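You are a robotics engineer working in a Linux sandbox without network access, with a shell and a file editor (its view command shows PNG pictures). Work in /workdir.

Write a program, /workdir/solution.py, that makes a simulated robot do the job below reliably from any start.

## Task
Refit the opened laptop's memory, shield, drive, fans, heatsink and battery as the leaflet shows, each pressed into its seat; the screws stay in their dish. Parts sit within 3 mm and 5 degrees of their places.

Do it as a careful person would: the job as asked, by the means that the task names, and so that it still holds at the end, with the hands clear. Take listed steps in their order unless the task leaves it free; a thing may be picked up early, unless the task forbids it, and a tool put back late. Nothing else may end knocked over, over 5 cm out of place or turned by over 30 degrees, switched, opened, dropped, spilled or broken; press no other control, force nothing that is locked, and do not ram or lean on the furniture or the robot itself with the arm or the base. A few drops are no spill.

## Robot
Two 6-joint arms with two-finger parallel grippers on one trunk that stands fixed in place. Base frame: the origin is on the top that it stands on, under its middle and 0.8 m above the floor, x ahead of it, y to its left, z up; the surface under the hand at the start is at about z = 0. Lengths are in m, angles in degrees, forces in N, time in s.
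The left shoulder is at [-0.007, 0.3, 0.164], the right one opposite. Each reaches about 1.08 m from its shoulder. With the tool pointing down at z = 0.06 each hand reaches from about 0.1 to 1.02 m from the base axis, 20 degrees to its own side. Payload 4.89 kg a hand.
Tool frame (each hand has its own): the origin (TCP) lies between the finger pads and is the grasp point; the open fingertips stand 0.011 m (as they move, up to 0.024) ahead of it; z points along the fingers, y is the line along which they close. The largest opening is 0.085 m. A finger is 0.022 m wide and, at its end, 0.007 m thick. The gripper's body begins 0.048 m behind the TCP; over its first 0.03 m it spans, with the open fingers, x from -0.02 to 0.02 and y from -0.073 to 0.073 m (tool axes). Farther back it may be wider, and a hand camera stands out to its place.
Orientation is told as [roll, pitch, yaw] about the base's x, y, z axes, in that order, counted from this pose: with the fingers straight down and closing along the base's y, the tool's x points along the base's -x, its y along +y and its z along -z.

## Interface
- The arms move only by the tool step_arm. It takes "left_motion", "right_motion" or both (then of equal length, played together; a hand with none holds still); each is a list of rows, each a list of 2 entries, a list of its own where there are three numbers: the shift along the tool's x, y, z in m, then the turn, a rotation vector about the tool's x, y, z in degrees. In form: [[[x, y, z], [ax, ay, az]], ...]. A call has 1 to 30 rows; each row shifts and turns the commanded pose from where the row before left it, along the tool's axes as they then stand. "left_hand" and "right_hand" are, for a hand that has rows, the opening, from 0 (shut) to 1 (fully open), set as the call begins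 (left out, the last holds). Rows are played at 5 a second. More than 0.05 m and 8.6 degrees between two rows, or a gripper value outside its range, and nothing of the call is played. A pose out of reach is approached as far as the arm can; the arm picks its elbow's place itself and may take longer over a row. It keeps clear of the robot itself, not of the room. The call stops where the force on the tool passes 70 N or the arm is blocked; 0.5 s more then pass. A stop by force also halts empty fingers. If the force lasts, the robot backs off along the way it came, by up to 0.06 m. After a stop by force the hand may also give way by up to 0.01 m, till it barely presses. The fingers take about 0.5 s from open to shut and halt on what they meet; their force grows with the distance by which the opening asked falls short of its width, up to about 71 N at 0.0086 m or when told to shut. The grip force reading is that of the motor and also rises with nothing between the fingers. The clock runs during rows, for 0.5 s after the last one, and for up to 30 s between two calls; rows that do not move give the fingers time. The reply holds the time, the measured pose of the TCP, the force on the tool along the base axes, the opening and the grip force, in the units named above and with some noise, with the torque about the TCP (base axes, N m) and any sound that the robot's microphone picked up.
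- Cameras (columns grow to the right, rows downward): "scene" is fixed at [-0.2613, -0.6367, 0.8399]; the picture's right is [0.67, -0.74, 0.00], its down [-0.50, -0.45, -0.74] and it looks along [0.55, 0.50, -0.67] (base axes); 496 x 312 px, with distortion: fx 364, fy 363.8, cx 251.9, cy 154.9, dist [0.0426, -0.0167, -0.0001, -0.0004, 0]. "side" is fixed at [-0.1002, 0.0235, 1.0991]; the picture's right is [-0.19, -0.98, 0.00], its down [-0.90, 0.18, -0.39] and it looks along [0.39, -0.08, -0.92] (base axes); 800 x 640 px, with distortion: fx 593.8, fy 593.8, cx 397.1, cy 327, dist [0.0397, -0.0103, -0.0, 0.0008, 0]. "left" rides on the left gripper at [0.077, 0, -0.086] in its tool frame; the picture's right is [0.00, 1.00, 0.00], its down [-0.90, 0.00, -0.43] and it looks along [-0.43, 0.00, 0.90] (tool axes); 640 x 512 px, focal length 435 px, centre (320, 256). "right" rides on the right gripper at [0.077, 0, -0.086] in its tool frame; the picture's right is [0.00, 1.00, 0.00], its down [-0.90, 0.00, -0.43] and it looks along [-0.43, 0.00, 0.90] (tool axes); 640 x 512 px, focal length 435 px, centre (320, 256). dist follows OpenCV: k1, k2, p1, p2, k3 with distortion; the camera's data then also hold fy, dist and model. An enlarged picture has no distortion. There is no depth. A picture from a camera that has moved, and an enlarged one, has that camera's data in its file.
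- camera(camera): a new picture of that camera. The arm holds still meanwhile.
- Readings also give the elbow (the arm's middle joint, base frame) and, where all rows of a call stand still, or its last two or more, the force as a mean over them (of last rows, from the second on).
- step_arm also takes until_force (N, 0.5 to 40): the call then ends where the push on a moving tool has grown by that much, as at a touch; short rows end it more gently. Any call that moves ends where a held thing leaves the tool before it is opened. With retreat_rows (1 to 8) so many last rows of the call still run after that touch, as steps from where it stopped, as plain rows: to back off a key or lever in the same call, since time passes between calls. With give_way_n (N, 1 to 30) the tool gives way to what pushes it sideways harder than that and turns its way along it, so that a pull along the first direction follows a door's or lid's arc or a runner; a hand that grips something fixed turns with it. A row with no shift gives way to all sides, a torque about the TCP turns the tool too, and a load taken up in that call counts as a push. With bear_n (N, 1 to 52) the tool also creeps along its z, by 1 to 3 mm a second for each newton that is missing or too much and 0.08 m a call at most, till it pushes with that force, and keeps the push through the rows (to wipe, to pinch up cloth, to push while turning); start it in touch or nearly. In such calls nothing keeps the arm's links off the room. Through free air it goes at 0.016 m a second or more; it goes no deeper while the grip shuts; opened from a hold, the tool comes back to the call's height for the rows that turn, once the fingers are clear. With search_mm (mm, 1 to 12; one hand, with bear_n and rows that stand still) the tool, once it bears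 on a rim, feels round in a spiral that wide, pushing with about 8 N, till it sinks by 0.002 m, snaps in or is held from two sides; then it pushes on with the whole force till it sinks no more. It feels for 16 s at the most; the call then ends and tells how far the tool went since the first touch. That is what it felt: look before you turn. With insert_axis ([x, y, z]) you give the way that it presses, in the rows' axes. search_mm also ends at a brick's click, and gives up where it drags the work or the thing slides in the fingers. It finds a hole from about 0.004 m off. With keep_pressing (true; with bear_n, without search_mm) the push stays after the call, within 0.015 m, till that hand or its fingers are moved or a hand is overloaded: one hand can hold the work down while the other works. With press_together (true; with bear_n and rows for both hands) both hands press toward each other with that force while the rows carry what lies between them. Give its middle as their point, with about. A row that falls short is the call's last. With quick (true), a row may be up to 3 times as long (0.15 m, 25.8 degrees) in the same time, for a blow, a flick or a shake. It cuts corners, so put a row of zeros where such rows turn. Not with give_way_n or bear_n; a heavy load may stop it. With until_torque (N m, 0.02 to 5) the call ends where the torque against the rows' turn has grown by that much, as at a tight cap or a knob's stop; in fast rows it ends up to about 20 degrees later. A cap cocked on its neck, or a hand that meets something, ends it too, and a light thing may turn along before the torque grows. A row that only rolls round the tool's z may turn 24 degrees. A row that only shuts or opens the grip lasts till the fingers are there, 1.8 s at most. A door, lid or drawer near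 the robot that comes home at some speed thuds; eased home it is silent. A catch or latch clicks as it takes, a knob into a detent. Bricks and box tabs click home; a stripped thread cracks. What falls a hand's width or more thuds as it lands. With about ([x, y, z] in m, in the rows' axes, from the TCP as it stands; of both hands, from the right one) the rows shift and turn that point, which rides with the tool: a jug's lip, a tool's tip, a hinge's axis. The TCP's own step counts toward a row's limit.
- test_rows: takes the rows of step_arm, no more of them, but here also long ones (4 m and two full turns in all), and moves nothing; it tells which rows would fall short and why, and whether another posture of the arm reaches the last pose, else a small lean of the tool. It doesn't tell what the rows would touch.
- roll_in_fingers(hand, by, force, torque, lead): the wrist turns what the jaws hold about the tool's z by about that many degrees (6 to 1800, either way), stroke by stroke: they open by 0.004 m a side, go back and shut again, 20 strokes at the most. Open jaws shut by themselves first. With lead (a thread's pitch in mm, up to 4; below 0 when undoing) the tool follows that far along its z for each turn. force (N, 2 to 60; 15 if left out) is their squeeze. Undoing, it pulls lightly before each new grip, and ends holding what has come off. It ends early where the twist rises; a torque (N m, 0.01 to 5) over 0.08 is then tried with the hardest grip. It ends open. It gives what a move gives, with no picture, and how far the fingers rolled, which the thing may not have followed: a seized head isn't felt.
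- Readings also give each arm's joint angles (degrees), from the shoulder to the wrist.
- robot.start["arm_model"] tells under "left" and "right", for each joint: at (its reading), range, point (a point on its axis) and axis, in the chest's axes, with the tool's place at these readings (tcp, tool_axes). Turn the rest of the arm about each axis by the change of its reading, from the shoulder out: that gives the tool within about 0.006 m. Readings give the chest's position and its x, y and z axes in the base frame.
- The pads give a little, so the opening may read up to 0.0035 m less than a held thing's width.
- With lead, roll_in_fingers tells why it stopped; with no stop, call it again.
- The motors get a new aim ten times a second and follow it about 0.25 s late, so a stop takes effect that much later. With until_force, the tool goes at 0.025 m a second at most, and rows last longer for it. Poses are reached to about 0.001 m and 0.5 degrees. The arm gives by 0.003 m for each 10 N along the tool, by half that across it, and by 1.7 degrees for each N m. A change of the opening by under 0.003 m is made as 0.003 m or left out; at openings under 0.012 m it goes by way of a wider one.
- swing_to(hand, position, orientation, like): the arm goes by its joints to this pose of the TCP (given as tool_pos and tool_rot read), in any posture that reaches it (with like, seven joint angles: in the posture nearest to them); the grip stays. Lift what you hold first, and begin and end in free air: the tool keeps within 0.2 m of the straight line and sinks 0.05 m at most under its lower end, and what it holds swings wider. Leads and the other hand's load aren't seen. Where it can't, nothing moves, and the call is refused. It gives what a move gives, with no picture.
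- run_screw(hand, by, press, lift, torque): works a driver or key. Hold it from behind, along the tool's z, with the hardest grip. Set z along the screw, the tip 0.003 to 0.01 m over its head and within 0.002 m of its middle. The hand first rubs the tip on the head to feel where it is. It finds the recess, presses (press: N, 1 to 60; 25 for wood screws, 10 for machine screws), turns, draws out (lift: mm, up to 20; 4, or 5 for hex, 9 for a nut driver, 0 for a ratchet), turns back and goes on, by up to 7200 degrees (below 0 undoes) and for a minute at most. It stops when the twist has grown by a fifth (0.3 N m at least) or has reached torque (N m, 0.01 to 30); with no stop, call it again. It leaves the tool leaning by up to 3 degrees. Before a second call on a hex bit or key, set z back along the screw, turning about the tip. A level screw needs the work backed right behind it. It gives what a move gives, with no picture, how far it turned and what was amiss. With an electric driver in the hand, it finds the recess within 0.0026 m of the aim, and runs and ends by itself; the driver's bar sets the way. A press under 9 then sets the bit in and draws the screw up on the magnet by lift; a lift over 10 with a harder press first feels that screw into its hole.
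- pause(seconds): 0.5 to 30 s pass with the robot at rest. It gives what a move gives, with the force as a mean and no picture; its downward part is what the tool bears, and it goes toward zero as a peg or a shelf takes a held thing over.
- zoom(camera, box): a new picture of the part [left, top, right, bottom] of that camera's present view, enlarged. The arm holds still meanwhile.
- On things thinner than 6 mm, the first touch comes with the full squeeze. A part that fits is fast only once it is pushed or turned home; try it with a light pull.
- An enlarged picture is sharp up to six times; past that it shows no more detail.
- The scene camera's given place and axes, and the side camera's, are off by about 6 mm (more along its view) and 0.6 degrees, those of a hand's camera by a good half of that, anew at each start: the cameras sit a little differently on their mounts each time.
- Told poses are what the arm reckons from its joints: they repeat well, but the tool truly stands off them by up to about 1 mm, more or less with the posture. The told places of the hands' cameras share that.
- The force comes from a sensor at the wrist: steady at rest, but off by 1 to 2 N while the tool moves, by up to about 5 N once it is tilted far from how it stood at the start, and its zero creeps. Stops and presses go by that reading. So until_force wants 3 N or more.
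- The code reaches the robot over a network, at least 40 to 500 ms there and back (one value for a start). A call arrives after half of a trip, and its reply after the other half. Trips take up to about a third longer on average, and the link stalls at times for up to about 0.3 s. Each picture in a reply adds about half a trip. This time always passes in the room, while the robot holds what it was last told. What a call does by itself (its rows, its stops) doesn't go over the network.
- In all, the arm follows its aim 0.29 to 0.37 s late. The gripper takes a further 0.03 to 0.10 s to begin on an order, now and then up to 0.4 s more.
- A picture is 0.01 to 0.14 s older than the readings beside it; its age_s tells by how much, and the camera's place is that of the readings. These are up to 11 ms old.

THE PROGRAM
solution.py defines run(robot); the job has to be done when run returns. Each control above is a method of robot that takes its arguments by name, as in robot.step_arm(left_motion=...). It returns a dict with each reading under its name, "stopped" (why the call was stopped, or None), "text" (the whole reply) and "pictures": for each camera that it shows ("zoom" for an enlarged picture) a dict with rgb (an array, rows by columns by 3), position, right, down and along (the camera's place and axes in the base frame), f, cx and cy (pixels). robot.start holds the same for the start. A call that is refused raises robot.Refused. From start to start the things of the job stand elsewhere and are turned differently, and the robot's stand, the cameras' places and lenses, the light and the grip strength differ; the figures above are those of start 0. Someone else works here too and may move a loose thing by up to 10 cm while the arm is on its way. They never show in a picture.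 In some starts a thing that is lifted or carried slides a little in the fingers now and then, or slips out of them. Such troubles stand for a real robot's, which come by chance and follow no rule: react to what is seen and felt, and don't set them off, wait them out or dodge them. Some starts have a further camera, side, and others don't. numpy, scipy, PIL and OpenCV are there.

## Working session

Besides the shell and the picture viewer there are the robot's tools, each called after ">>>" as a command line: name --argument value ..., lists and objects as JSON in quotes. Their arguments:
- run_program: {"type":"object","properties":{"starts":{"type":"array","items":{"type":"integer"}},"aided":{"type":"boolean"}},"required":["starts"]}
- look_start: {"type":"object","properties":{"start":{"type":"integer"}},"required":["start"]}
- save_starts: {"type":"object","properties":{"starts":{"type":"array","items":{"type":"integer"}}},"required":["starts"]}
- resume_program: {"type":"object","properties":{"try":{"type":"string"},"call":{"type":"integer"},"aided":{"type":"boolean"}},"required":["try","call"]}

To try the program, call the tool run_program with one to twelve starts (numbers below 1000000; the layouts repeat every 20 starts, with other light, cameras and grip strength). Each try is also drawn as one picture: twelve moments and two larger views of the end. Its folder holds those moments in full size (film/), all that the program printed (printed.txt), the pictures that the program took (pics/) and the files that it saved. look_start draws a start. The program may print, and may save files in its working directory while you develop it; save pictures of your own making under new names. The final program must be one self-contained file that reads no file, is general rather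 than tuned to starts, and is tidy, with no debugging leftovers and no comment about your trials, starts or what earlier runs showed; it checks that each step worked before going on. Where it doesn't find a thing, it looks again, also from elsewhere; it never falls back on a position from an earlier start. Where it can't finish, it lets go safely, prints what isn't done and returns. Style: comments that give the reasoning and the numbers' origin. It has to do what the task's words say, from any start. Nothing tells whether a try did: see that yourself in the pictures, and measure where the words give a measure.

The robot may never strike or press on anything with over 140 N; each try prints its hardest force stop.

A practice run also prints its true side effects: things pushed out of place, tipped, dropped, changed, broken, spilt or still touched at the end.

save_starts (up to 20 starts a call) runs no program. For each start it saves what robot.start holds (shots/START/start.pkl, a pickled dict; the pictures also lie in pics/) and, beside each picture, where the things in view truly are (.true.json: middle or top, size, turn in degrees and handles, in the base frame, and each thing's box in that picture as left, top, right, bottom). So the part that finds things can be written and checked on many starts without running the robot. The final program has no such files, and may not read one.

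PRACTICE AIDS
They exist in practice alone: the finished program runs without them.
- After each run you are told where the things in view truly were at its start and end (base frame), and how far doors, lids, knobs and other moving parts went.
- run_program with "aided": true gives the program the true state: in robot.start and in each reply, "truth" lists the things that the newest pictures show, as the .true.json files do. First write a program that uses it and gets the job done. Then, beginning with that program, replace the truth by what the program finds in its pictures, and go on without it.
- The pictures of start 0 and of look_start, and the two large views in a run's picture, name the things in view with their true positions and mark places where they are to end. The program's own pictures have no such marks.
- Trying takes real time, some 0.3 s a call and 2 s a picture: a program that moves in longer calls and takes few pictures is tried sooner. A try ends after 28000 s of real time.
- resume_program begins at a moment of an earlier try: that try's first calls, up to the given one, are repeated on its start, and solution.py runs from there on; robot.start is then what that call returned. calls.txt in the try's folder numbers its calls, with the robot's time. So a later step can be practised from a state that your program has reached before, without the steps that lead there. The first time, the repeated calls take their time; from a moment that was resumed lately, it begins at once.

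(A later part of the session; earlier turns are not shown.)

>>> run_program --starts '[60,61,62,63,64,65,66,67,68,69,72,78]'

```text
start 60: the program ran to its end; ended at 847 s after 455 calls; force stops 0; side effects: none; picture: runs/111_start60/film.png
truly, at the start (base frame, m): memory module middle [0.235, 0.12, 0.016], turned -90.0 degrees; memory shield middle [0.17, 0.12, 0.013], turned -90.0 degrees; teal ssd middle [0.203, 0.025, 0.016], turned 0.0 degrees; brown cooling fan middle [0.191, 0.317, 0.018], turned -90.0 degrees; black cooling fan middle [0.195, 0.227, 0.018], turned -90.0 degrees; heatsink middle [0.342, 0.181, 0.016], turned -90.0 degrees; laptop battery middle [0.474, -0.43, 0.005], turned -90.0 degrees; keyboard ribbon cable middle [0.338, -0.314, 0.009], turned to -0.0 degrees (shut 0.0, open 50.0); sensor ribbon cable middle [0.327, -0.35, 0.01], turned to -0.0 degrees (shut 0.0, open 50.0); backlight ribbon cable middle [0.326, -0.339, 0.01], turned to -0.0 degrees (shut 0.0, open 50.0); usb board ribbon cable middle [0.331, -0.38, 0.009], turned to -0.0 degrees (shut 0.0, open 50.0); red antenna lead middle [0.362, -0.503, 0.045], turned to 150.0 degrees (shut 0.0, open 150.0); touchpad ribbon cable middle [0.338, -0.276, 0.009], turned to -0.0 degrees (shut 0.0, open 50.0); keyboard connector latch middle [0.314, -0.314, 0.012], turned to -0.0 degrees (shut 0.0, open 90.0); bit magnetiser middle [0.435, -0.021, 0.01], turned -90.0 degrees; laptop lid middle [0.299, -0.3, 0.003], turned to -0.0 degrees (shut 0.0, open 135.0)
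truly, at the end (base frame, m): memory module middle [0.227, -0.271, 0.012], turned -88.0 degrees; memory shield middle [0.225, -0.271, 0.012], turned -89.0 degrees; teal ssd middle [0.19, -0.305, 0.012], turned -90.0 degrees; brown cooling fan middle [0.272, -0.184, 0.011], turned -90.0 degrees; black cooling fan middle [0.275, -0.409, 0.011], turned -89.0 degrees; heatsink middle [0.263, -0.302, 0.012], turned -90.0 degrees; laptop battery middle [0.36, -0.303, 0.013], turned -90.0 degrees; keyboard ribbon cable middle [0.339, -0.315, 0.009], turned to -0.0 degrees (shut 0.0, open 50.0); touchpad ribbon cable middle [0.338, -0.278, 0.009], turned to 0.0 degrees (shut 0.0, open 50.0); keyboard connector latch middle [0.315, -0.315, 0.012], turned to -0.0 degrees (shut 0.0, open 90.0); backlight ribbon cable middle [0.327, -0.341, 0.01], turned to -0.0 degrees (shut 0.0, open 50.0); touchpad connector latch middle [0.315, -0.278, 0.012], turned to -0.0 degrees (shut 0.0, open 90.0); backlight connector latch middle [0.316, -0.341, 0.012], turned to -0.0 degrees (shut 0.0, open 90.0); sensor ribbon cable middle [0.328, -0.351, 0.01], turned to -0.0 degrees (shut 0.0, open 50.0); sensor connector latch middle [0.316, -0.351, 0.012], turned to -0.0 degrees (shut 0.0, open 90.0); laptop lid middle [0.3, -0.301, 0.003], turned to -0.0 degrees (shut 0.0, open 135.0)
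truly, parts that move: keyboard ribbon cable turns from 0 (shut) to 50 (open) degrees: -0 at the start, -0 to -0 on the way, -0 at the end; sensor ribbon cable turns from 0 (shut) to 50 (open) degrees: -0 at the start, -0 to -0 on the way, -0 at the end; backlight ribbon cable turns from 0 (shut) to 50 (open) degrees: -0 at the start, -0 to -0 on the way, -0 at the end; usb board ribbon cable turns from 0 (shut) to 50 (open) degrees: -0 at the start, -0 to -0 on the way, -0 at the end; red antenna lead turns from 0 (shut) to 150 (open) degrees: 150 at the start, 150 to 150 on the way, 150 at the end; touchpad ribbon cable turns from 0 (shut) to 50 (open) degrees: -0 at the start, -0 to -0 on the way, 0 at the end; keyboard connector latch turns from 0 (shut) to 90 (open) degrees: -0 at the start, -0 to -0 on the way, -0 at the end; laptop lid turns from 0 (shut) to 135 (open) degrees: -0 at the start, -0 to -0 on the way, -0 at the end
All parts are refitted.

start 61: the program ran to its end; ended at 785 s after 439 calls; force stops 0; side effects: none; picture: runs/111_start61/film.png
truly, at the start (base frame, m): memory module middle [0.235, 0.12, 0.016], turned -90.0 degrees; memory shield middle [0.17, 0.12, 0.013], turned -90.0 degrees; teal ssd middle [0.203, 0.025, 0.016], turned 0.0 degrees; brown cooling fan middle [0.191, 0.317, 0.018], turned -90.0 degrees; black cooling fan middle [0.195, 0.227, 0.018], turned -90.0 degrees; heatsink middle [0.342, 0.181, 0.016], turned -90.0 degrees; laptop battery middle [0.474, -0.43, 0.005], turned -90.0 degrees; laptop leaflet middle [0.581, -0.005, 0.133], turned -91.0 degrees; red antenna lead middle [0.362, -0.503, 0.045], turned to 150.0 degrees (shut 0.0, open 150.0); bit magnetiser middle [0.435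, -0.021, 0.01], turned -90.0 degrees; red screwdriver middle [0.33, -0.062, 0.007], turned 98.0 degrees; drive tester middle [0.59, -0.66, 0.012], turned -90.0 degrees; usb board ribbon cable middle [0.331, -0.38, 0.009], turned to -0.0 degrees (shut 0.0, open 50.0); test button middle [0.584, -0.693, 0.026], slid to -0.0 (shut 0.0, open 0.002); laptop parts rest middle [0.265, 0.175, 0.008], turned -90.0 degrees; white antenna lead middle [0.271, -0.104, 0.005], turned to 0.0 degrees (shut 0.0, open 150.0)
truly, at the end (base frame, m): memory module middle [0.227, -0.269, 0.012], turned -90.0 degrees; memory shield middle [0.224, -0.269, 0.012], turned -90.0 degrees; teal ssd middle [0.189, -0.303, 0.012], turned -90.0 degrees; brown cooling fan middle [0.271, -0.183, 0.011], turned -89.0 degrees; black cooling fan middle [0.274, -0.408, 0.011], turned -90.0 degrees; heatsink middle [0.262, -0.3, 0.012], turned -90.0 degrees; laptop battery middle [0.359, -0.302, 0.013], turned -90.0 degrees; keyboard ribbon cable middle [0.338, -0.314, 0.009], turned to 0.0 degrees (shut 0.0, open 50.0); touchpad ribbon cable middle [0.338, -0.276, 0.009], turned to 0.0 degrees (shut 0.0, open 50.0); keyboard connector latch middle [0.314, -0.314, 0.012], turned to -0.0 degrees (shut 0.0, open 90.0); backlight ribbon cable middle [0.326, -0.339, 0.01], turned to 0.0 degrees (shut 0.0, open 50.0); touchpad connector latch middle [0.314, -0.276, 0.012], turned to -0.0 degrees (shut 0.0, open 90.0); backlight connector latch middle [0.315, -0.339, 0.012], turned to -0.0 degrees (shut 0.0, open 90.0); sensor ribbon cable middle [0.327, -0.35, 0.01], turned to -0.0 degrees (shut 0.0, open 50.0); sensor connector latch middle [0.315, -0.35, 0.012], turned to -0.0 degrees (shut 0.0, open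 90.0); laptop lid middle [0.299, -0.3, 0.003], turned to -0.0 degrees (shut 0.0, open 135.0)
truly, parts that move: red antenna lead turns from 0 (shut) to 150 (open) degrees: 150 at the start, 150 to 150 on the way, 150 at the end; usb board ribbon cable turns from 0 (shut) to 50 (open) degrees: -0 at the start, -0 to -0 on the way, -0 at the end; test button slides from 0 (shut) to 2 (open) mm: -0 at the start, -0 to -0 on the way, -0 at the end; white antenna lead turns from 0 (shut) to 150 (open) degrees: 0 at the start, 0 to 0 on the way, 0 at the end; right fan wheel turns from 0 (shut) to 360 (open) degrees: -0 at the start, -0.1 to 0.3 on the way, 0.3 at the end; sensor ribbon cable turns from 0 (shut) to 50 (open) degrees: -0 at the start, -0 to -0 on the way, -0 at the end; backlight ribbon cable turns from 0 (shut) to 50 (open) degrees: -0 at the start, -0 to -0 on the way, 0 at the end; left fan wheel turns from 0 (shut) to 360 (open) degrees: 0 at the start, -0.4 to 0 on the way, -0.4 at the end
All parts are refitted.

start 62: the program ran to its end; ended at 2339 s after 1114 calls; force stops 0; side effects: none; picture: runs/111_start62/film.png
truly, at the start (base frame, m): memory module middle [0.228, 0.734, 0.016], turned -91.0 degrees; memory shield middle [0.163, 0.734, 0.013], turned -91.0 degrees; teal ssd middle [0.196, 0.639, 0.016], turned -1.0 degrees; brown cooling fan middle [0.186, 0.931, 0.018], turned -91.0 degrees; black cooling fan middle [0.189, 0.841, 0.018], turned -91.0 degrees; heatsink middle [0.336, 0.793, 0.016], turned -91.0 degrees; laptop battery middle [0.474, 0.17, 0.005], turned -90.0 degrees; red antenna lead middle [0.363, 0.097, 0.045], turned to 150.0 degrees (shut 0.0, open 150.0); test button middle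 [0.584, -0.093, 0.026], slid to -0.0 (shut 0.0, open 0.002); nylon spudger middle [0.38, -0.035, 0.003], turned 87.0 degrees; drive tester middle [0.59, -0.06, 0.012], turned -90.0 degrees; left fan wheel middle [0.198, 0.934, 0.018], turned to 0.0 degrees (shut 0.0, open 360.0); laptop parts rest middle [0.259, 0.788, 0.008], turned -91.0 degrees; right fan wheel middle [0.197, 0.834, 0.018], turned to -0.0 degrees (shut 0.0, open 360.0); blue memory module middle [0.385, -0.13, 0.001], turned -95.0 degrees; tweezers leg middle [0.313, 0.057, 0.004], turned to -0.0 degrees (shut 0.0, open 3.0)
truly, at the end (base frame, m): memory module middle [0.227, 0.337, 0.012], turned -88.0 degrees; memory shield middle [0.224, 0.337, 0.012], turned -88.0 degrees; teal ssd middle [0.19, 0.301, 0.012], turned -89.0 degrees; brown cooling fan middle [0.269, 0.424, 0.012], turned -87.0 degrees; black cooling fan middle [0.278, 0.2, 0.011], turned -88.0 degrees; heatsink middle [0.262, 0.306, 0.013], turned -88.0 degrees; laptop battery middle [0.484, 0.173, 0.004], turned -91.0 degrees; white antenna lead middle [0.266, 0.503, 0.005], turned to 0.0 degrees (shut 0.0, open 150.0); left fan wheel middle [0.28, 0.428, 0.012], turned to -0.1 degrees (shut 0.0, open 360.0); laptop power button middle [0.198, 0.485, 0.012], slid to -0.0 (shut 0.0, open 0.001); audio board connector latch middle [0.312, 0.39, 0.012], turned to -0.0 degrees (shut 0.0, open 90.0); audio board ribbon cable middle [0.323, 0.392, 0.01], turned to -0.0 degrees (shut 0.0, open 50.0); red screwdriver middle [0.33, 0.538, 0.007], turned 98.0 degrees; touchpad connector latch middle [0.314, 0.332, 0.012], turned to -0.0 degrees (shut 0.0, open 90.0); touchpad ribbon cable middle [0.338, 0.332, 0.009], turned to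 -0.0 degrees (shut 0.0, open 50.0); opened laptop middle [0.299, 0.308, 0.012], turned -88.0 degrees
truly, parts that move: red antenna lead turns from 0 (shut) to 150 (open) degrees: 150 at the start, 150 to 150 on the way, 150 at the end; test button slides from 0 (shut) to 2 (open) mm: -0 at the start, -0 to -0 on the way, -0 at the end; left fan wheel turns from 0 (shut) to 360 (open) degrees: 0 at the start, -0.3 to 0 on the way, -0.1 at the end; right fan wheel turns from 0 (shut) to 360 (open) degrees: -0 at the start, -0.9 to 0.2 on the way, 0.1 at the end; tweezers leg turns from 0 (shut) to 3 (open) degrees: -0 at the start, -0 to -0 on the way, -0 at the end; usb board ribbon cable turns from 0 (shut) to 50 (open) degrees: -0 at the start, -0 to -0 on the way, -0 at the end; keyboard ribbon cable turns from 0 (shut) to 50 (open) degrees: -0 at the start, -0 to -0 on the way, -0 at the end; blower trigger slides from 0 (shut) to 3 (open) mm: -0 at the start, -0 to -0 on the way, -0 at the end
shield: the fingers find no room beside the shield
shield: the fingers find no room beside the shield
shield: the fingers find no room beside the shield
shield: the shield is not between the fingers
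shield: the shield is not between the fingers
shield: the fingers find no room beside the shield
shield: the shield is not between the fingers
shield: the fingers find no room beside the shield
shield: the fingers find no room beside the shield
shield: the fingers find no room beside the shield
shield: the fingers find no room beside the shield
shield: the shield is not where it was
black fan: the black fan is not between the fingers
black fan: the black fan is not between the fingers
Stopped: the heatsink does not go into its seat. Not refitted: heatsink, battery

start 63: the program ran to its end; ended at 1715 s after 822 calls; force stops 0; side effects: none; picture: runs/111_start63/film.png
truly, at the start (base frame, m): memory module middle [0.228, 0.127, 0.016], turned -91.0 degrees; memory shield middle [0.163, 0.129, 0.013], turned -91.0 degrees; teal ssd middle [0.194, 0.033, 0.016], turned -1.0 degrees; brown cooling fan middle [0.189, 0.325, 0.018], turned -91.0 degrees; black cooling fan middle [0.19, 0.235, 0.018], turned -91.0 degrees; heatsink middle [0.337, 0.186, 0.016], turned -91.0 degrees; laptop battery middle [0.474, -0.43, 0.005], turned -90.0 degrees; bit magnetiser middle [0.435, -0.021, 0.01], turned -90.0 degrees; laptop leaflet middle [0.585, -0.05, 0.133], turned -90.0 degrees; red screwdriver middle [0.33, -0.062, 0.007], turned 98.0 degrees; red antenna lead middle [0.362, -0.503, 0.045], turned to 150.0 degrees (shut 0.0, open 150.0); keyboard ribbon cable middle [0.338, -0.314, 0.009], turned to -0.0 degrees (shut 0.0, open 50.0); sensor ribbon cable middle [0.327, -0.35, 0.01], turned to -0.0 degrees (shut 0.0, open 50.0); backlight ribbon cable middle [0.326, -0.339, 0.01], turned to -0.0 degrees (shut 0.0, open 50.0); usb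 board ribbon cable middle [0.331, -0.38, 0.009], turned to -0.0 degrees (shut 0.0, open 50.0); keyboard connector latch middle [0.314, -0.314, 0.012], turned to -0.0 degrees (shut 0.0, open 90.0)
truly, at the end (base frame, m): memory module middle [0.223, -0.264, 0.012], turned -90.0 degrees; memory shield middle [0.22, -0.264, 0.012], turned -89.0 degrees; teal ssd middle [0.185, -0.299, 0.012], turned -90.0 degrees; brown cooling fan middle [0.267, -0.178, 0.011], turned -89.0 degrees; black cooling fan middle [0.271, -0.403, 0.011], turned -90.0 degrees; heatsink middle [0.258, -0.296, 0.014], turned -90.0 degrees; laptop battery middle [0.474, -0.43, 0.005], turned -90.0 degrees; right fan wheel middle [0.279, -0.41, 0.011], turned to 0.5 degrees (shut 0.0, open 360.0); blue precision screwdriver middle [0.152, -0.287, 0.011], turned 1.0 degrees; usb board connector latch middle [0.311, -0.374, 0.012], turned to -0.0 degrees (shut 0.0, open 90.0); sensor connector latch middle [0.311, -0.345, 0.012], turned to -0.0 degrees (shut 0.0, open 90.0); backlight connector latch middle [0.311, -0.334, 0.012], turned to -0.0 degrees (shut 0.0, open 90.0); opened laptop middle [0.294, -0.295, 0.012], turned -90.0 degrees; usb board ribbon cable middle [0.327, -0.375, 0.009], turned to -0.0 degrees (shut 0.0, open 50.0); sensor ribbon cable middle [0.323, -0.345, 0.01], turned to -0.0 degrees (shut 0.0, open 50.0); backlight ribbon cable middle [0.323, -0.334, 0.01], turned to 0.0 degrees (shut 0.0, open 50.0)
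truly, parts that move: red antenna lead turns from 0 (shut) to 150 (open) degrees: 150 at the start, 150 to 150 on the way, 150 at the end; keyboard ribbon cable turns from 0 (shut) to 50 (open) degrees: -0 at the start, -0 to -0 on the way, -0 at the end; sensor ribbon cable turns from 0 (shut) to 50 (open) degrees: -0 at the start, -0 to -0 on the way, -0 at the end; backlight ribbon cable turns from 0 (shut) to 50 (open) degrees: -0 at the start, -0 to -0 on the way, 0 at the end; usb board ribbon cable turns from 0 (shut) to 50 (open) degrees: -0 at the start, -0 to -0 on the way, -0 at the end; keyboard connector latch turns from 0 (shut) to 90 (open) degrees: -0 at the start, -0 to -0 on the way, -0 at the end; touchpad ribbon cable turns from 0 (shut) to 50 (open) degrees: -0 at the start, -0 to -0 on the way, 0 at the end; laptop lid turns from 0 (shut) to 135 (open) degrees: -0 at the start, -0 to -0 on the way, -0 at the end
shield: the shield is not between the fingers
shield: the fingers find no room beside the shield
Stopped: the heatsink does not go into its seat. Not refitted: heatsink, battery

start 64: the program ran to its end; ended at 4035 s after 1590 calls; force stops 0; side effects: none; picture: runs/111_start64/film.png
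truly, at the start (base frame, m): memory module middle [0.235, 0.12, 0.016], turned -90.0 degrees; memory shield middle [0.17, 0.12, 0.013], turned -90.0 degrees; teal ssd middle [0.203, 0.025, 0.016], turned 0.0 degrees; brown cooling fan middle [0.191, 0.317, 0.018], turned -90.0 degrees; black cooling fan middle [0.195, 0.227, 0.018], turned -90.0 degrees; heatsink middle [0.342, 0.181, 0.016], turned -90.0 degrees; laptop battery middle [0.474, -0.43, 0.005], turned -90.0 degrees; laptop leaflet middle [0.58, -0.044, 0.133], turned -90.0 degrees; bit magnetiser middle [0.435, -0.021, 0.01], turned -90.0 degrees; red screwdriver middle [0.33, -0.062, 0.007], turned 98.0 degrees; touchpad ribbon cable middle [0.338, -0.276, 0.009], turned to -0.0 degrees (shut 0.0, open 50.0); touchpad connector latch middle [0.314, -0.276, 0.012], turned to -0.0 degrees (shut 0.0, open 90.0); keyboard ribbon cable middle [0.338, -0.314, 0.009], turned to -0.0 degrees (shut 0.0, open 50.0); keyboard connector latch middle [0.314, -0.314, 0.012], turned to -0.0 degrees (shut 0.0, open 90.0); audio board ribbon cable middle [0.325, -0.217, 0.01], turned to -0.0 degrees (shut 0.0, open 50.0); laptop parts rest middle [0.265, 0.175, 0.008], turned -90.0 degrees
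truly, at the end (base frame, m): memory module middle [0.224, -0.281, 0.012], turned -89.0 degrees; memory shield middle [0.222, -0.281, 0.012], turned -90.0 degrees; teal ssd middle [0.186, -0.315, 0.012], turned -91.0 degrees; brown cooling fan middle [0.269, -0.196, 0.011], turned -91.0 degrees; black cooling fan middle [0.27, -0.42, 0.011], turned -92.0 degrees; heatsink middle [0.259, -0.313, 0.013], turned -91.0 degrees; laptop battery middle [0.474, -0.43, 0.005], turned -90.0 degrees; right fan wheel middle [0.278, -0.427, 0.011], turned to -0.4 degrees (shut 0.0, open 360.0); usb board connector latch middle [0.311, -0.392, 0.012], turned to -0.0 degrees (shut 0.0, open 90.0); usb board ribbon cable middle [0.327, -0.393, 0.009], turned to -0.0 degrees (shut 0.0, open 50.0); red antenna lead middle [0.358, -0.516, 0.045], turned to 150.0 degrees (shut 0.0, open 150.0); steel tweezers middle [0.323, -0.537, 0.005], turned -90.0 degrees; tweezers leg middle [0.313, -0.543, 0.004], turned to -0.0 degrees (shut 0.0, open 3.0); sensor connector latch middle [0.312, -0.363, 0.012], turned to -0.0 degrees (shut 0.0, open 90.0); sensor ribbon cable middle [0.323, -0.363, 0.01], turned to -0.0 degrees (shut 0.0, open 50.0); backlight connector latch middle [0.312, -0.352, 0.012], turned to -0.0 degrees (shut 0.0, open 90.0)
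truly, parts that move: touchpad ribbon cable turns from 0 (shut) to 50 (open) degrees: -0 at the start, -0 to -0 on the way, 0 at the end; touchpad connector latch turns from 0 (shut) to 90 (open) degrees: -0 at the start, -0 to -0 on the way, -0 at the end; keyboard ribbon cable turns from 0 (shut) to 50 (open) degrees: -0 at the start, -0 to -0 on the way, -0 at the end; keyboard connector latch turns from 0 (shut) to 90 (open) degrees: -0 at the start, -0 to -0 on the way, -0 at the end; audio board ribbon cable turns from 0 (shut) to 50 (open) degrees: -0 at the start, -0 to -0 on the way, -0 at the end; audio board connector latch turns from 0 (shut) to 90 (open) degrees: -0 at the start, -0 to -0 on the way, -0 at the end; right fan wheel turns from 0 (shut) to 360 (open) degrees: -0 at the start, -0.7 to -0 on the way, -0.4 at the end; backlight ribbon cable turns from 0 (shut) to 50 (open) degrees: -0 at the start, -0 to -0 on the way, -0 at the end
memory: the fingers find no room beside the memory
memory: the fingers find no room beside the memory
memory: the memory is not where it was
memory: the fingers find no room beside the memory
memory: the fingers find no room beside the memory
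memory: the fingers find no room beside the memory
memory: the fingers find no room beside the memory
memory: the fingers find no room beside the memory
memory: the fingers find no room beside the memory
memory: the fingers find no room beside the memory
memory: the memory is not where it was
memory: the fingers find no room beside the memory
memory: the fingers find no room beside the memory
memory: the fingers find no room beside the memory
memory: the fingers find no room beside the memory
memory: the fingers find no room beside the memory
memory: the fingers find no room beside the memory
memory: the fingers find no room beside the memory
memory: the fingers find no room beside the memory
memory: the fingers find no room beside the memory
Stopped: the heatsink does not go into its seat. Not refitted: heatsink, battery

start 65: the program ran to its end; ended at 1153 s after 582 calls; force stops 0; side effects: none; picture: runs/111_start65/film.png
truly, at the start (base frame, m): memory module middle [0.235, 0.12, 0.016], turned -90.0 degrees; memory shield middle [0.17, 0.12, 0.013], turned -90.0 degrees; teal ssd middle [0.203, 0.025, 0.016], turned 0.0 degrees; brown cooling fan middle [0.191, 0.317, 0.018], turned -90.0 degrees; black cooling fan middle [0.195, 0.227, 0.018], turned -90.0 degrees; heatsink middle [0.342, 0.181, 0.016], turned -90.0 degrees; laptop battery middle [0.474, -0.43, 0.005], turned -90.0 degrees; drive tester middle [0.59, -0.66, 0.012], turned -90.0 degrees; test button middle [0.584, -0.693, 0.026], slid to -0.0 (shut 0.0, open 0.002); laptop leaflet middle [0.581, -0.044, 0.133], turned -89.0 degrees; bit magnetiser middle [0.435, -0.021, 0.01], turned -90.0 degrees; drive tester plug middle [0.728, -0.8, 0.15], turned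 -90.0 degrees; red screwdriver middle [0.33, -0.062, 0.007], turned 98.0 degrees; nylon spudger middle [0.38, -0.635, 0.003], turned 87.0 degrees; laptop parts rest middle [0.265, 0.175, 0.008], turned -90.0 degrees; drive tester cord middle [0.696, -0.758, 0.026]
truly, at the end (base frame, m): memory module middle [0.227, -0.268, 0.012], turned -90.0 degrees; memory shield middle [0.225, -0.268, 0.012], turned -90.0 degrees; teal ssd middle [0.189, -0.303, 0.012], turned -90.0 degrees; brown cooling fan middle [0.272, -0.181, 0.011], turned -91.0 degrees; black cooling fan middle [0.274, -0.407, 0.011], turned -90.0 degrees; heatsink middle [0.262, -0.299, 0.012], turned -90.0 degrees; laptop battery middle [0.359, -0.302, 0.013], turned -90.0 degrees; keyboard ribbon cable middle [0.338, -0.314, 0.009], turned to 0.0 degrees (shut 0.0, open 50.0); touchpad ribbon cable middle [0.338, -0.276, 0.009], turned to -0.0 degrees (shut 0.0, open 50.0); keyboard connector latch middle [0.315, -0.313, 0.012], turned to -0.0 degrees (shut 0.0, open 90.0); backlight ribbon cable middle [0.326, -0.339, 0.01], turned to -0.0 degrees (shut 0.0, open 50.0); touchpad connector latch middle [0.314, -0.276, 0.012], turned to -0.0 degrees (shut 0.0, open 90.0); backlight connector latch middle [0.315, -0.339, 0.012], turned to -0.0 degrees (shut 0.0, open 90.0); sensor ribbon cable middle [0.327, -0.349, 0.01], turned to 0.0 degrees (shut 0.0, open 50.0); sensor connector latch middle [0.315, -0.35, 0.012], turned to -0.0 degrees (shut 0.0, open 90.0); laptop lid middle [0.299, -0.299, 0.003], turned to -0.0 degrees (shut 0.0, open 135.0)
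truly, parts that move: test button slides from 0 (shut) to 2 (open) mm: -0 at the start, -0 to -0 on the way, -0 at the end; right fan wheel turns from 0 (shut) to 360 (open) degrees: -0 at the start, -0.3 to 0.4 on the way, 0.3 at the end; tweezers leg turns from 0 (shut) to 3 (open) degrees: -0 at the start, -0 to -0 on the way, -0 at the end; usb board ribbon cable turns from 0 (shut) to 50 (open) degrees: -0 at the start, -0 to -0 on the way, -0 at the end; white antenna lead turns from 0 (shut) to 150 (open) degrees: 0 at the start, 0 to 0 on the way, 0 at the end; left fan wheel turns from 0 (shut) to 360 (open) degrees: 0 at the start, -0.1 to 0.6 on the way, 0.6 at the end; audio board ribbon cable turns from 0 (shut) to 50 (open) degrees: -0 at the start, -0 to -0 on the way, -0 at the end; keyboard connector latch turns from 0 (shut) to 90 (open) degrees: -0 at the start, -0 to -0 on the way, -0 at the end
All parts are refitted.

start 66: the program ran to its end; ended at 1188 s after 643 calls; force stops 0; side effects: none; picture: runs/111_start66/film.png
truly, at the start (base frame, m): memory module middle [0.235, 0.12, 0.016], turned -90.0 degrees; memory shield middle [0.17, 0.12, 0.013], turned -90.0 degrees; teal ssd middle [0.203, 0.025, 0.016], turned 0.0 degrees; brown cooling fan middle [0.191, 0.317, 0.018], turned -90.0 degrees; black cooling fan middle [0.195, 0.227, 0.018], turned -90.0 degrees; heatsink middle [0.342, 0.181, 0.016], turned -90.0 degrees; laptop battery middle [0.548, -0.434, 0.003], turned 95.0 degrees; touchpad ribbon cable middle [0.338, -0.276, 0.009], turned to -0.0 degrees (shut 0.0, open 50.0); audio board ribbon cable middle [0.325, -0.217, 0.01], turned to -0.0 degrees (shut 0.0, open 50.0); touchpad connector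 latch middle [0.314, -0.276, 0.012], turned to -0.0 degrees (shut 0.0, open 90.0); audio board connector latch middle [0.314, -0.218, 0.012], turned to -0.0 degrees (shut 0.0, open 90.0); keyboard ribbon cable middle [0.338, -0.314, 0.009], turned to -0.0 degrees (shut 0.0, open 50.0); keyboard connector latch middle [0.314, -0.314, 0.012], turned to -0.0 degrees (shut 0.0, open 90.0); backlight ribbon cable middle [0.326, -0.339, 0.01], turned to -0.0 degrees (shut 0.0, open 50.0); backlight connector latch middle [0.315, -0.339, 0.012], turned to -0.0 degrees (shut 0.0, open 90.0); sensor ribbon cable middle [0.327, -0.35, 0.01], turned to -0.0 degrees (shut 0.0, open 50.0)
truly, at the end (base frame, m): memory module middle [0.227, -0.266, 0.012], turned -90.0 degrees; memory shield middle [0.225, -0.266, 0.012], turned -91.0 degrees; teal ssd middle [0.189, -0.301, 0.012], turned -90.0 degrees; brown cooling fan middle [0.272, -0.18, 0.011], turned -90.0 degrees; black cooling fan middle [0.274, -0.405, 0.011], turned -90.0 degrees; heatsink middle [0.263, -0.298, 0.012], turned -90.0 degrees; laptop battery middle [0.36, -0.3, 0.013], turned -90.0 degrees; keyboard ribbon cable middle [0.338, -0.312, 0.009], turned to -0.0 degrees (shut 0.0, open 50.0); touchpad ribbon cable middle [0.338, -0.274, 0.009], turned to 0.0 degrees (shut 0.0, open 50.0); keyboard connector latch middle [0.315, -0.311, 0.012], turned to -0.0 degrees (shut 0.0, open 90.0); touchpad connector latch middle [0.315, -0.274, 0.012], turned to -0.0 degrees (shut 0.0, open 90.0); backlight ribbon cable middle [0.327, -0.337, 0.01], turned to -0.0 degrees (shut 0.0, open 50.0); backlight connector latch middle [0.316, -0.337, 0.012], turned to -0.0 degrees (shut 0.0, open 90.0); sensor ribbon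 cable middle [0.327, -0.348, 0.01], turned to -0.0 degrees (shut 0.0, open 50.0); sensor connector latch middle [0.315, -0.348, 0.012], turned to -0.0 degrees (shut 0.0, open 90.0); laptop lid middle [0.3, -0.298, 0.003], turned to -0.0 degrees (shut 0.0, open 135.0)
truly, parts that move: touchpad ribbon cable turns from 0 (shut) to 50 (open) degrees: -0 at the start, -0 to -0 on the way, 0 at the end; audio board ribbon cable turns from 0 (shut) to 50 (open) degrees: -0 at the start, -0 to -0 on the way, -0 at the end; touchpad connector latch turns from 0 (shut) to 90 (open) degrees: -0 at the start, -0 to -0 on the way, -0 at the end; audio board connector latch turns from 0 (shut) to 90 (open) degrees: -0 at the start, -0 to -0 on the way, -0 at the end; keyboard ribbon cable turns from 0 (shut) to 50 (open) degrees: -0 at the start, -0 to -0 on the way, -0 at the end; keyboard connector latch turns from 0 (shut) to 90 (open) degrees: -0 at the start, -0 to -0 on the way, -0 at the end; backlight ribbon cable turns from 0 (shut) to 50 (open) degrees: -0 at the start, -0 to -0 on the way, -0 at the end; backlight connector latch turns from 0 (shut) to 90 (open) degrees: -0 at the start, -0 to -0 on the way, -0 at the end
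shield: the shield is not between the fingers
shield: the fingers find no room beside the shield
black fan: the black fan is not between the fingers
black fan: the left hand fell short
black fan: the black fan is not between the fingers
battery: the battery is not where it was
All parts are refitted.

start 67: the program ran to its end; ended at 1355 s after 602 calls; force stops 0; side effects: none; picture: runs/111_start67/film.png
truly, at the start (base frame, m): memory module middle [0.235, 0.12, 0.016], turned -90.0 degrees; memory shield middle [0.17, 0.12, 0.013], turned -90.0 degrees; teal ssd middle [0.203, 0.025, 0.016], turned 0.0 degrees; brown cooling fan middle [0.191, 0.317, 0.018], turned -90.0 degrees; black cooling fan middle [0.195, 0.227, 0.018], turned -90.0 degrees; heatsink middle [0.342, 0.181, 0.016], turned -90.0 degrees; laptop battery middle [0.474, -0.43, 0.005], turned -90.0 degrees; keyboard ribbon cable middle [0.338, -0.314, 0.009], turned to -0.0 degrees (shut 0.0, open 50.0); bit magnetiser middle [0.435, -0.021, 0.01], turned -90.0 degrees; backlight ribbon cable middle [0.326, -0.339, 0.01], turned to -0.0 degrees (shut 0.0, open 50.0); sensor ribbon cable middle [0.327, -0.35, 0.01], turned to -0.0 degrees (shut 0.0, open 50.0); touchpad ribbon cable middle [0.338, -0.276, 0.009], turned to -0.0 degrees (shut 0.0, open 50.0); usb board ribbon cable middle [0.331, -0.38, 0.009], turned to -0.0 degrees (shut 0.0, open 50.0); keyboard connector latch middle [0.314, -0.314, 0.012], turned to -0.0 degrees (shut 0.0, open 90.0); usb board connector latch middle [0.314, -0.379, 0.012], turned to -0.0 degrees (shut 0.0, open 90.0); red screwdriver middle [0.33, -0.062, 0.007], turned 98.0 degrees
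truly, at the end (base frame, m): memory module middle [0.227, -0.267, 0.012], turned -90.0 degrees; memory shield middle [0.225, -0.267, 0.012], turned -89.0 degrees; teal ssd middle [0.189, -0.301, 0.012], turned -90.0 degrees; brown cooling fan middle [0.272, -0.18, 0.011], turned -91.0 degrees; black cooling fan middle [0.275, -0.406, 0.011], turned -90.0 degrees; heatsink middle [0.263, -0.298, 0.012], turned -90.0 degrees; laptop battery middle [0.36, -0.3, 0.013], turned -90.0 degrees; keyboard ribbon cable middle [0.339, -0.312, 0.009], turned to 0.0 degrees (shut 0.0, open 50.0); touchpad ribbon cable middle [0.338, -0.274, 0.009], turned to 0.0 degrees (shut 0.0, open 50.0); keyboard connector latch middle [0.315, -0.312, 0.012], turned to -0.0 degrees (shut 0.0, open 90.0); backlight ribbon cable middle [0.327, -0.337, 0.01], turned to -0.0 degrees (shut 0.0, open 50.0); touchpad connector latch middle [0.315, -0.274, 0.012], turned to -0.0 degrees (shut 0.0, open 90.0); backlight connector latch middle [0.316, -0.337, 0.012], turned to -0.0 degrees (shut 0.0, open 90.0); sensor ribbon cable middle [0.327, -0.348, 0.01], turned to -0.0 degrees (shut 0.0, open 50.0); sensor connector latch middle [0.315, -0.348, 0.012], turned to -0.0 degrees (shut 0.0, open 90.0); laptop lid middle [0.3, -0.298, 0.003], turned to -0.0 degrees (shut 0.0, open 135.0)
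truly, parts that move: keyboard ribbon cable turns from 0 (shut) to 50 (open) degrees: -0 at the start, -0 to -0 on the way, 0 at the end; backlight ribbon cable turns from 0 (shut) to 50 (open) degrees: -0 at the start, -0 to -0 on the way, -0 at the end; sensor ribbon cable turns from 0 (shut) to 50 (open) degrees: -0 at the start, -0 to -0 on the way, -0 at the end; touchpad ribbon cable turns from 0 (shut) to 50 (open) degrees: -0 at the start, -0 to -0 on the way, 0 at the end; usb board ribbon cable turns from 0 (shut) to 50 (open) degrees: -0 at the start, -0 to -0 on the way, -0 at the end; keyboard connector latch turns from 0 (shut) to 90 (open) degrees: -0 at the start, -0 to -0 on the way, -0 at the end; usb board connector latch turns from 0 (shut) to 90 (open) degrees: -0 at the start, -0 to -0 on the way, -0 at the end; red antenna lead turns from 0 (shut) to 150 (open) degrees: 150 at the start, 150 to 150 on the way, 150 at the end
All parts are refitted.

start 68: the program ran to its end; ended at 1187 s after 597 calls; force stops 0; side effects: none; picture: runs/111_start68/film.png
truly, at the start (base frame, m): memory module middle [0.229, 0.121, 0.016], turned -90.0 degrees; memory shield middle [0.163, 0.122, 0.013], turned -90.0 degrees; teal ssd middle [0.196, 0.026, 0.016], turned 0.0 degrees; brown cooling fan middle [0.186, 0.319, 0.018], turned -90.0 degrees; black cooling fan middle [0.189, 0.228, 0.018], turned -90.0 degrees; heatsink middle [0.336, 0.181, 0.016], turned -90.0 degrees; laptop battery middle [0.474, -0.43, 0.005], turned -90.0 degrees; keyboard ribbon cable middle [0.338, -0.314, 0.009], turned to -0.0 degrees (shut 0.0, open 50.0); backlight ribbon cable middle [0.326, -0.339, 0.01], turned to -0.0 degrees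 (shut 0.0, open 50.0); sensor ribbon cable middle [0.327, -0.35, 0.01], turned to -0.0 degrees (shut 0.0, open 50.0); usb board ribbon cable middle [0.331, -0.38, 0.009], turned to -0.0 degrees (shut 0.0, open 50.0); touchpad ribbon cable middle [0.338, -0.276, 0.009], turned to -0.0 degrees (shut 0.0, open 50.0); red antenna lead middle [0.362, -0.503, 0.045], turned to 150.0 degrees (shut 0.0, open 150.0); keyboard connector latch middle [0.314, -0.314, 0.012], turned to -0.0 degrees (shut 0.0, open 90.0); usb board connector latch middle [0.314, -0.379, 0.012], turned to -0.0 degrees (shut 0.0, open 90.0); laptop lid middle [0.299, -0.3, 0.003], turned to -0.0 degrees (shut 0.0, open 135.0)
truly, at the end (base frame, m): memory module middle [0.227, -0.269, 0.012], turned -89.0 degrees; memory shield middle [0.225, -0.269, 0.012], turned -90.0 degrees; teal ssd middle [0.189, -0.304, 0.012], turned -90.0 degrees; brown cooling fan middle [0.271, -0.183, 0.011], turned -91.0 degrees; black cooling fan middle [0.274, -0.407, 0.011], turned -90.0 degrees; heatsink middle [0.262, -0.3, 0.012], turned -90.0 degrees; laptop battery middle [0.359, -0.302, 0.013], turned -90.0 degrees; keyboard ribbon cable middle [0.338, -0.314, 0.009], turned to -0.0 degrees (shut 0.0, open 50.0); touchpad ribbon cable middle [0.338, -0.277, 0.009], turned to -0.0 degrees (shut 0.0, open 50.0); keyboard connector latch middle [0.315, -0.314, 0.012], turned to -0.0 degrees (shut 0.0, open 90.0); backlight ribbon cable middle [0.326, -0.339, 0.01], turned to -0.0 degrees (shut 0.0, open 50.0); touchpad connector latch middle [0.314, -0.276, 0.012], turned to -0.0 degrees (shut 0.0, open 90.0); backlight connector latch middle [0.315, -0.339, 0.012], turned to -0.0 degrees (shut 0.0, open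 90.0); sensor ribbon cable middle [0.327, -0.35, 0.01], turned to -0.0 degrees (shut 0.0, open 50.0); sensor connector latch middle [0.315, -0.35, 0.012], turned to -0.0 degrees (shut 0.0, open 90.0); laptop lid middle [0.299, -0.3, 0.003], turned to -0.0 degrees (shut 0.0, open 135.0)
truly, parts that move: keyboard ribbon cable turns from 0 (shut) to 50 (open) degrees: -0 at the start, -0 to -0 on the way, -0 at the end; backlight ribbon cable turns from 0 (shut) to 50 (open) degrees: -0 at the start, -0 to -0 on the way, -0 at the end; sensor ribbon cable turns from 0 (shut) to 50 (open) degrees: -0 at the start, -0 to -0 on the way, -0 at the end; usb board ribbon cable turns from 0 (shut) to 50 (open) degrees: -0 at the start, -0 to -0 on the way, 0 at the end; touchpad ribbon cable turns from 0 (shut) to 50 (open) degrees: -0 at the start, -0 to -0 on the way, -0 at the end; red antenna lead turns from 0 (shut) to 150 (open) degrees: 150 at the start, 150 to 150 on the way, 150 at the end; keyboard connector latch turns from 0 (shut) to 90 (open) degrees: -0 at the start, -0 to -0 on the way, -0 at the end; usb board connector latch turns from 0 (shut) to 90 (open) degrees: -0 at the start, -0 to -0 on the way, -0 at the end
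battery: the battery is not between the fingers
battery: the fingers find no room beside the battery
battery: the fingers find no room beside the battery
battery: the fingers find no room beside the battery
All parts are refitted.

start 69: the program ran to its end; ended at 1469 s after 832 calls; force stops 0; side effects: none; picture: runs/111_start69/film.png
truly, at the start (base frame, m): memory module middle [0.235, 0.12, 0.016], turned -90.0 degrees; memory shield middle [0.17, 0.12, 0.013], turned -90.0 degrees; teal ssd middle [0.203, 0.025, 0.016], turned 0.0 degrees; brown cooling fan middle [0.191, 0.317, 0.018], turned -90.0 degrees; black cooling fan middle [0.195, 0.227, 0.018], turned -90.0 degrees; heatsink middle [0.342, 0.181, 0.016], turned -90.0 degrees; laptop battery middle [0.474, -0.43, 0.005], turned -90.0 degrees; red antenna lead middle [0.362, -0.503, 0.045], turned to 150.0 degrees (shut 0.0, open 150.0); bit magnetiser middle [0.435, -0.021, 0.01], turned -90.0 degrees; laptop leaflet middle [0.581, -0.048, 0.133], turned -92.0 degrees; red screwdriver middle [0.33, -0.062, 0.007], turned 98.0 degrees; usb board ribbon cable middle [0.331, -0.38, 0.009], turned to -0.0 degrees (shut 0.0, open 50.0); usb board connector latch middle [0.314, -0.379, 0.012], turned to -0.0 degrees (shut 0.0, open 90.0); sensor ribbon cable middle [0.327, -0.35, 0.01], turned to -0.0 degrees (shut 0.0, open 50.0); backlight ribbon cable middle [0.326, -0.339, 0.01], turned to -0.0 degrees (shut 0.0, open 50.0); keyboard ribbon cable middle [0.338, -0.314, 0.009], turned to -0.0 degrees (shut 0.0, open 50.0)
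truly, at the end (base frame, m): memory module middle [0.227, -0.267, 0.012], turned -91.0 degrees; memory shield middle [0.225, -0.267, 0.012], turned -91.0 degrees; teal ssd middle [0.189, -0.302, 0.012], turned -90.0 degrees; brown cooling fan middle [0.272, -0.181, 0.011], turned -91.0 degrees; black cooling fan middle [0.275, -0.406, 0.011], turned -92.0 degrees; heatsink middle [0.262, -0.299, 0.012], turned -90.0 degrees; laptop battery middle [0.36, -0.301, 0.013], turned -90.0 degrees; keyboard ribbon cable middle [0.338, -0.313, 0.009], turned to -0.0 degrees (shut 0.0, open 50.0); touchpad ribbon cable middle [0.338, -0.275, 0.009], turned to 0.0 degrees (shut 0.0, open 50.0); keyboard connector latch middle [0.315, -0.312, 0.012], turned to -0.0 degrees (shut 0.0, open 90.0); backlight ribbon cable middle [0.326, -0.338, 0.01], turned to -0.0 degrees (shut 0.0, open 50.0); touchpad connector latch middle [0.315, -0.275, 0.012], turned to -0.0 degrees (shut 0.0, open 90.0); backlight connector latch middle [0.315, -0.338, 0.012], turned to -0.0 degrees (shut 0.0, open 90.0); sensor ribbon cable middle [0.327, -0.349, 0.01], turned to -0.0 degrees (shut 0.0, open 50.0); sensor connector latch middle [0.315, -0.349, 0.012], turned to -0.0 degrees (shut 0.0, open 90.0); laptop lid middle [0.3, -0.299, 0.003], turned to -0.0 degrees (shut 0.0, open 135.0)
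truly, parts that move: red antenna lead turns from 0 (shut) to 150 (open) degrees: 150 at the start, 150 to 150 on the way, 150 at the end; usb board ribbon cable turns from 0 (shut) to 50 (open) degrees: -0 at the start, -0 to -0 on the way, -0 at the end; usb board connector latch turns from 0 (shut) to 90 (open) degrees: -0 at the start, -0 to -0 on the way, -0 at the end; sensor ribbon cable turns from 0 (shut) to 50 (open) degrees: -0 at the start, -0 to -0 on the way, -0 at the end; backlight ribbon cable turns from 0 (shut) to 50 (open) degrees: -0 at the start, -0 to -0 on the way, -0 at the end; keyboard ribbon cable turns from 0 (shut) to 50 (open) degrees: -0 at the start, -0 to -0 on the way, -0 at the end; tweezers leg turns from 0 (shut) to 3 (open) degrees: -0 at the start, -0 to -0 on the way, -0 at the end; white antenna lead turns from 0 (shut) to 150 (open) degrees: 0 at the start, 0 to 0 on the way, 0 at the end
shield: the shield is not between the fingers
brown fan: the brown fan is not between the fingers
heatsink: the load shifted
All parts are refitted.

start 72: the program ran to its end; ended at 1940 s after 847 calls; force stops 0; side effects: pressed on shelf with the arm or base; picture: runs/111_start72/film.png
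truly, at the start (base frame, m): memory module middle [0.281, 0.48, 0.016], turned -89.0 degrees; memory shield middle [0.216, 0.479, 0.013], turned -89.0 degrees; teal ssd middle [0.251, 0.385, 0.016], turned 1.0 degrees; brown cooling fan middle [0.233, 0.677, 0.018], turned -89.0 degrees; black cooling fan middle [0.239, 0.586, 0.018], turned -89.0 degrees; heatsink middle [0.387, 0.543, 0.016], turned -89.0 degrees; laptop battery middle [0.524, -0.08, 0.005], turned -90.0 degrees; keyboard connector latch middle [0.365, 0.036, 0.012], turned to -0.0 degrees (shut 0.0, open 90.0); backlight connector latch middle [0.365, 0.011, 0.012], turned to -0.0 degrees (shut 0.0, open 90.0); keyboard ribbon cable middle [0.388, 0.036, 0.009], turned to -0.0 degrees (shut 0.0, open 50.0); touchpad connector latch middle [0.364, 0.074, 0.012], turned to -0.0 degrees (shut 0.0, open 90.0); backlight ribbon cable middle [0.376, 0.011, 0.01], turned to -0.0 degrees (shut 0.0, open 50.0); sensor ribbon cable middle [0.377, 0.0, 0.01], turned to -0.0 degrees (shut 0.0, open 50.0); touchpad ribbon cable middle [0.388, 0.073, 0.009], turned to -0.0 degrees (shut 0.0, open 50.0); opened laptop middle [0.348, 0.05, 0.012], turned -90.0 degrees; usb board connector latch middle [0.364, -0.029, 0.012], turned to -0.0 degrees (shut 0.0, open 90.0)
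truly, at the end (base frame, m): memory module middle [0.277, 0.081, 0.012], turned -90.0 degrees; memory shield middle [0.275, 0.081, 0.012], turned -90.0 degrees; teal ssd middle [0.239, 0.047, 0.012], turned -90.0 degrees; brown cooling fan middle [0.322, 0.168, 0.011], turned -91.0 degrees; black cooling fan middle [0.324, -0.058, 0.011], turned -90.0 degrees; heatsink middle [0.312, 0.05, 0.012], turned -90.0 degrees; laptop battery middle [0.562, -0.142, 0.003], turned -101.0 degrees; red antenna lead middle [0.413, -0.153, 0.045], turned to 150.0 degrees (shut 0.0, open 150.0); drive tester middle [0.64, -0.31, 0.012], turned -90.0 degrees; test button middle [0.634, -0.343, 0.026], slid to -0.0 (shut 0.0, open 0.002); nylon spudger middle [0.43, -0.285, 0.003], turned 87.0 degrees; usb board ribbon cable middle [0.381, -0.03, 0.009], turned to -0.0 degrees (shut 0.0, open 50.0); steel tweezers middle [0.373, -0.187, 0.005], turned -90.0 degrees; tweezers leg middle [0.363, -0.193, 0.004], turned to -0.0 degrees (shut 0.0, open 3.0); sensor ribbon cable middle [0.377, 0.0, 0.01], turned to -0.0 degrees (shut 0.0, open 50.0); backlight ribbon cable middle [0.376, 0.011, 0.01], turned to -0.0 degrees (shut 0.0, open 50.0)
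truly, parts that move: keyboard connector latch turns from 0 (shut) to 90 (open) degrees: -0 at the start, -0 to -0 on the way, -0 at the end; backlight connector latch turns from 0 (shut) to 90 (open) degrees: -0 at the start, -0 to -0 on the way, -0 at the end; keyboard ribbon cable turns from 0 (shut) to 50 (open) degrees: -0 at the start, -0 to -0 on the way, 0 at the end; touchpad connector latch turns from 0 (shut) to 90 (open) degrees: -0 at the start, -0 to -0 on the way, -0 at the end; backlight ribbon cable turns from 0 (shut) to 50 (open) degrees: -0 at the start, -0 to -0 on the way, -0 at the end; sensor ribbon cable turns from 0 (shut) to 50 (open) degrees: -0 at the start, -0 to -0 on the way, -0 at the end; touchpad ribbon cable turns from 0 (shut) to 50 (open) degrees: -0 at the start, -0 to -0 on the way, -0 at the end; usb board connector latch turns from 0 (shut) to 90 (open) degrees: -0 at the start, -0 to -0 on the way, -0 at the end
de); the commanded pose is now the measured one
battery: the left hand did not arrive: stopped in row 12 (left hand): the arm was blocked (forearm on something outside); the commanded pose is now the measured one
battery: the left hand did not arrive: stopped in row 12 (left hand): the arm was blocked (forearm on something outside); the commanded pose is now the measured one
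battery: the left hand did not arrive: stopped in row 12 (left hand): the arm was blocked (forearm on something outside); the commanded pose is now the measured one
battery: the left hand did not arrive: stopped in row 12 (left hand): the arm was blocked (forearm on something outside); the commanded pose is now the measured one
battery: the left hand did not arrive: stopped in row 12 (left hand): the arm was blocked (forearm on something outside); the commanded pose is now the measured one
battery: the left hand did not arrive: stopped in row 12 (left hand): the arm was blocked (forearm on something outside); the commanded pose is now the measured one
battery: the left hand did not arrive: stopped in row 12 (left hand): the arm was blocked (forearm on something outside); the commanded pose is now the measured one
battery: the left hand did not arrive: stopped in row 12 (left hand): the arm was blocked; the commanded pose is now the measured one
battery: the left hand did not arrive: stopped in row 12 (left hand): the arm was blocked (forearm on something outside); the commanded pose is now the measured one
battery: the left hand did not arrive: stopped in row 12 (left hand): the arm was blocked (forearm on something outside); the commanded pose is now the measured one
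battery: the left hand did not arrive: stopped in row 12 (left hand): the arm was blocked (forearm on something outside); the commanded pose is now the measured one
battery: the left hand did not arrive: stopped in row 12 (left hand): the arm was blocked (forearm on something outside); the commanded pose is now the measured one
battery: the left hand did not arrive: stopped in row 12 (left hand): the arm was blocked; the commanded pose is now the measured one
battery: the left hand did not arrive: stopped in row 12 (left hand): the arm was blocked; the commanded pose is now the measured one
battery: the left hand did not arrive: stopped in row 12 (left hand): the arm was blocked (forearm on something outside); the commanded pose is now the measured one
Stopped: the battery does not go into its seat. Not refitted: battery

start 78: the program ran to its end; ended at 1414 s after 652 calls; force stops 0; side effects: none; picture: runs/111_start78/film.png
truly, at the start (base frame, m): memory module middle [0.227, 0.735, 0.016], turned -92.0 degrees; memory shield middle [0.162, 0.738, 0.013], turned -92.0 degrees; teal ssd middle [0.191, 0.642, 0.016], turned -2.0 degrees; brown cooling fan middle [0.19, 0.934, 0.018], turned -92.0 degrees; black cooling fan middle [0.191, 0.843, 0.018], turned -92.0 degrees; heatsink middle [0.336, 0.792, 0.016], turned -92.0 degrees; laptop battery middle [0.474, 0.17, 0.005], turned -90.0 degrees; red antenna lead middle [0.363, 0.097, 0.045], turned to 150.0 degrees (shut 0.0, open 150.0); nylon spudger middle [0.38, -0.035, 0.003], turned 87.0 degrees; test button middle [0.584, -0.093, 0.026], slid to -0.0 (shut 0.0, open 0.002); drive tester middle [0.59, -0.06, 0.012], turned -90.0 degrees; tweezers leg middle [0.313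, 0.057, 0.004], turned to -0.0 degrees (shut 0.0, open 3.0); steel tweezers middle [0.323, 0.063, 0.005], turned -90.0 degrees; laptop parts rest middle [0.259, 0.789, 0.008], turned -92.0 degrees; left fan wheel middle [0.202, 0.936, 0.018], turned to 0.0 degrees (shut 0.0, open 360.0); right fan wheel middle [0.198, 0.836, 0.018], turned to -0.0 degrees (shut 0.0, open 360.0)
truly, at the end (base frame, m): memory module middle [0.227, 0.331, 0.012], turned -89.0 degrees; memory shield middle [0.225, 0.331, 0.012], turned -89.0 degrees; teal ssd middle [0.189, 0.296, 0.012], turned -90.0 degrees; brown cooling fan middle [0.271, 0.417, 0.011], turned -89.0 degrees; black cooling fan middle [0.274, 0.192, 0.011], turned -89.0 degrees; heatsink middle [0.262, 0.3, 0.012], turned -90.0 degrees; laptop battery middle [0.359, 0.298, 0.013], turned -90.0 degrees; keyboard ribbon cable middle [0.338, 0.286, 0.009], turned to -0.0 degrees (shut 0.0, open 50.0); touchpad ribbon cable middle [0.338, 0.323, 0.009], turned to 0.0 degrees (shut 0.0, open 50.0); keyboard connector latch middle [0.315, 0.286, 0.012], turned to -0.0 degrees (shut 0.0, open 90.0); backlight ribbon cable middle [0.326, 0.26, 0.01], turned to -0.0 degrees (shut 0.0, open 50.0); touchpad connector latch middle [0.314, 0.323, 0.012], turned to -0.0 degrees (shut 0.0, open 90.0); backlight connector latch middle [0.315, 0.26, 0.012], turned to -0.0 degrees (shut 0.0, open 90.0); sensor ribbon cable middle [0.327, 0.25, 0.01], turned to -0.0 degrees (shut 0.0, open 50.0); sensor connector latch middle [0.315, 0.25, 0.012], turned to -0.0 degrees (shut 0.0, open 90.0); laptop lid middle [0.299, 0.3, 0.003], turned to -0.0 degrees (shut 0.0, open 135.0)
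truly, parts that move: red antenna lead turns from 0 (shut) to 150 (open) degrees: 150 at the start, 150 to 150 on the way, 150 at the end; test button slides from 0 (shut) to 2 (open) mm: -0 at the start, -0 to -0 on the way, -0 at the end; tweezers leg turns from 0 (shut) to 3 (open) degrees: -0 at the start, -0 to -0 on the way, -0 at the end; left fan wheel turns from 0 (shut) to 360 (open) degrees: 0 at the start, -0.3 to 0.1 on the way, -0.3 at the end; right fan wheel turns from 0 (shut) to 360 (open) degrees: -0 at the start, -0.1 to 5.5 on the way, 5.4 at the end; usb board connector latch turns from 0 (shut) to 90 (open) degrees: -0 at the start, -0 to -0 on the way, -0 at the end; spray pump head slides from 0 (shut) to 6 (open) mm: -0 at the start, -0 to -0 on the way, -0 at the end; syringe plunger slides from 0 (shut) to 30 (open) mm: 0 at the start, 0 to 0 on the way, 0 at the end
shield: the fingers find no room beside the shield
shield: the fingers find no room beside the shield
shield: the fingers find no room beside the shield
shield: the shield is not where it was
shield: the shield is not where it was
shield: the fingers find no room beside the shield
shield: the fingers find no room beside the shield
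black fan: the black fan is not between the fingers
black fan: the black fan is not between the fingers
All parts are refitted.
```

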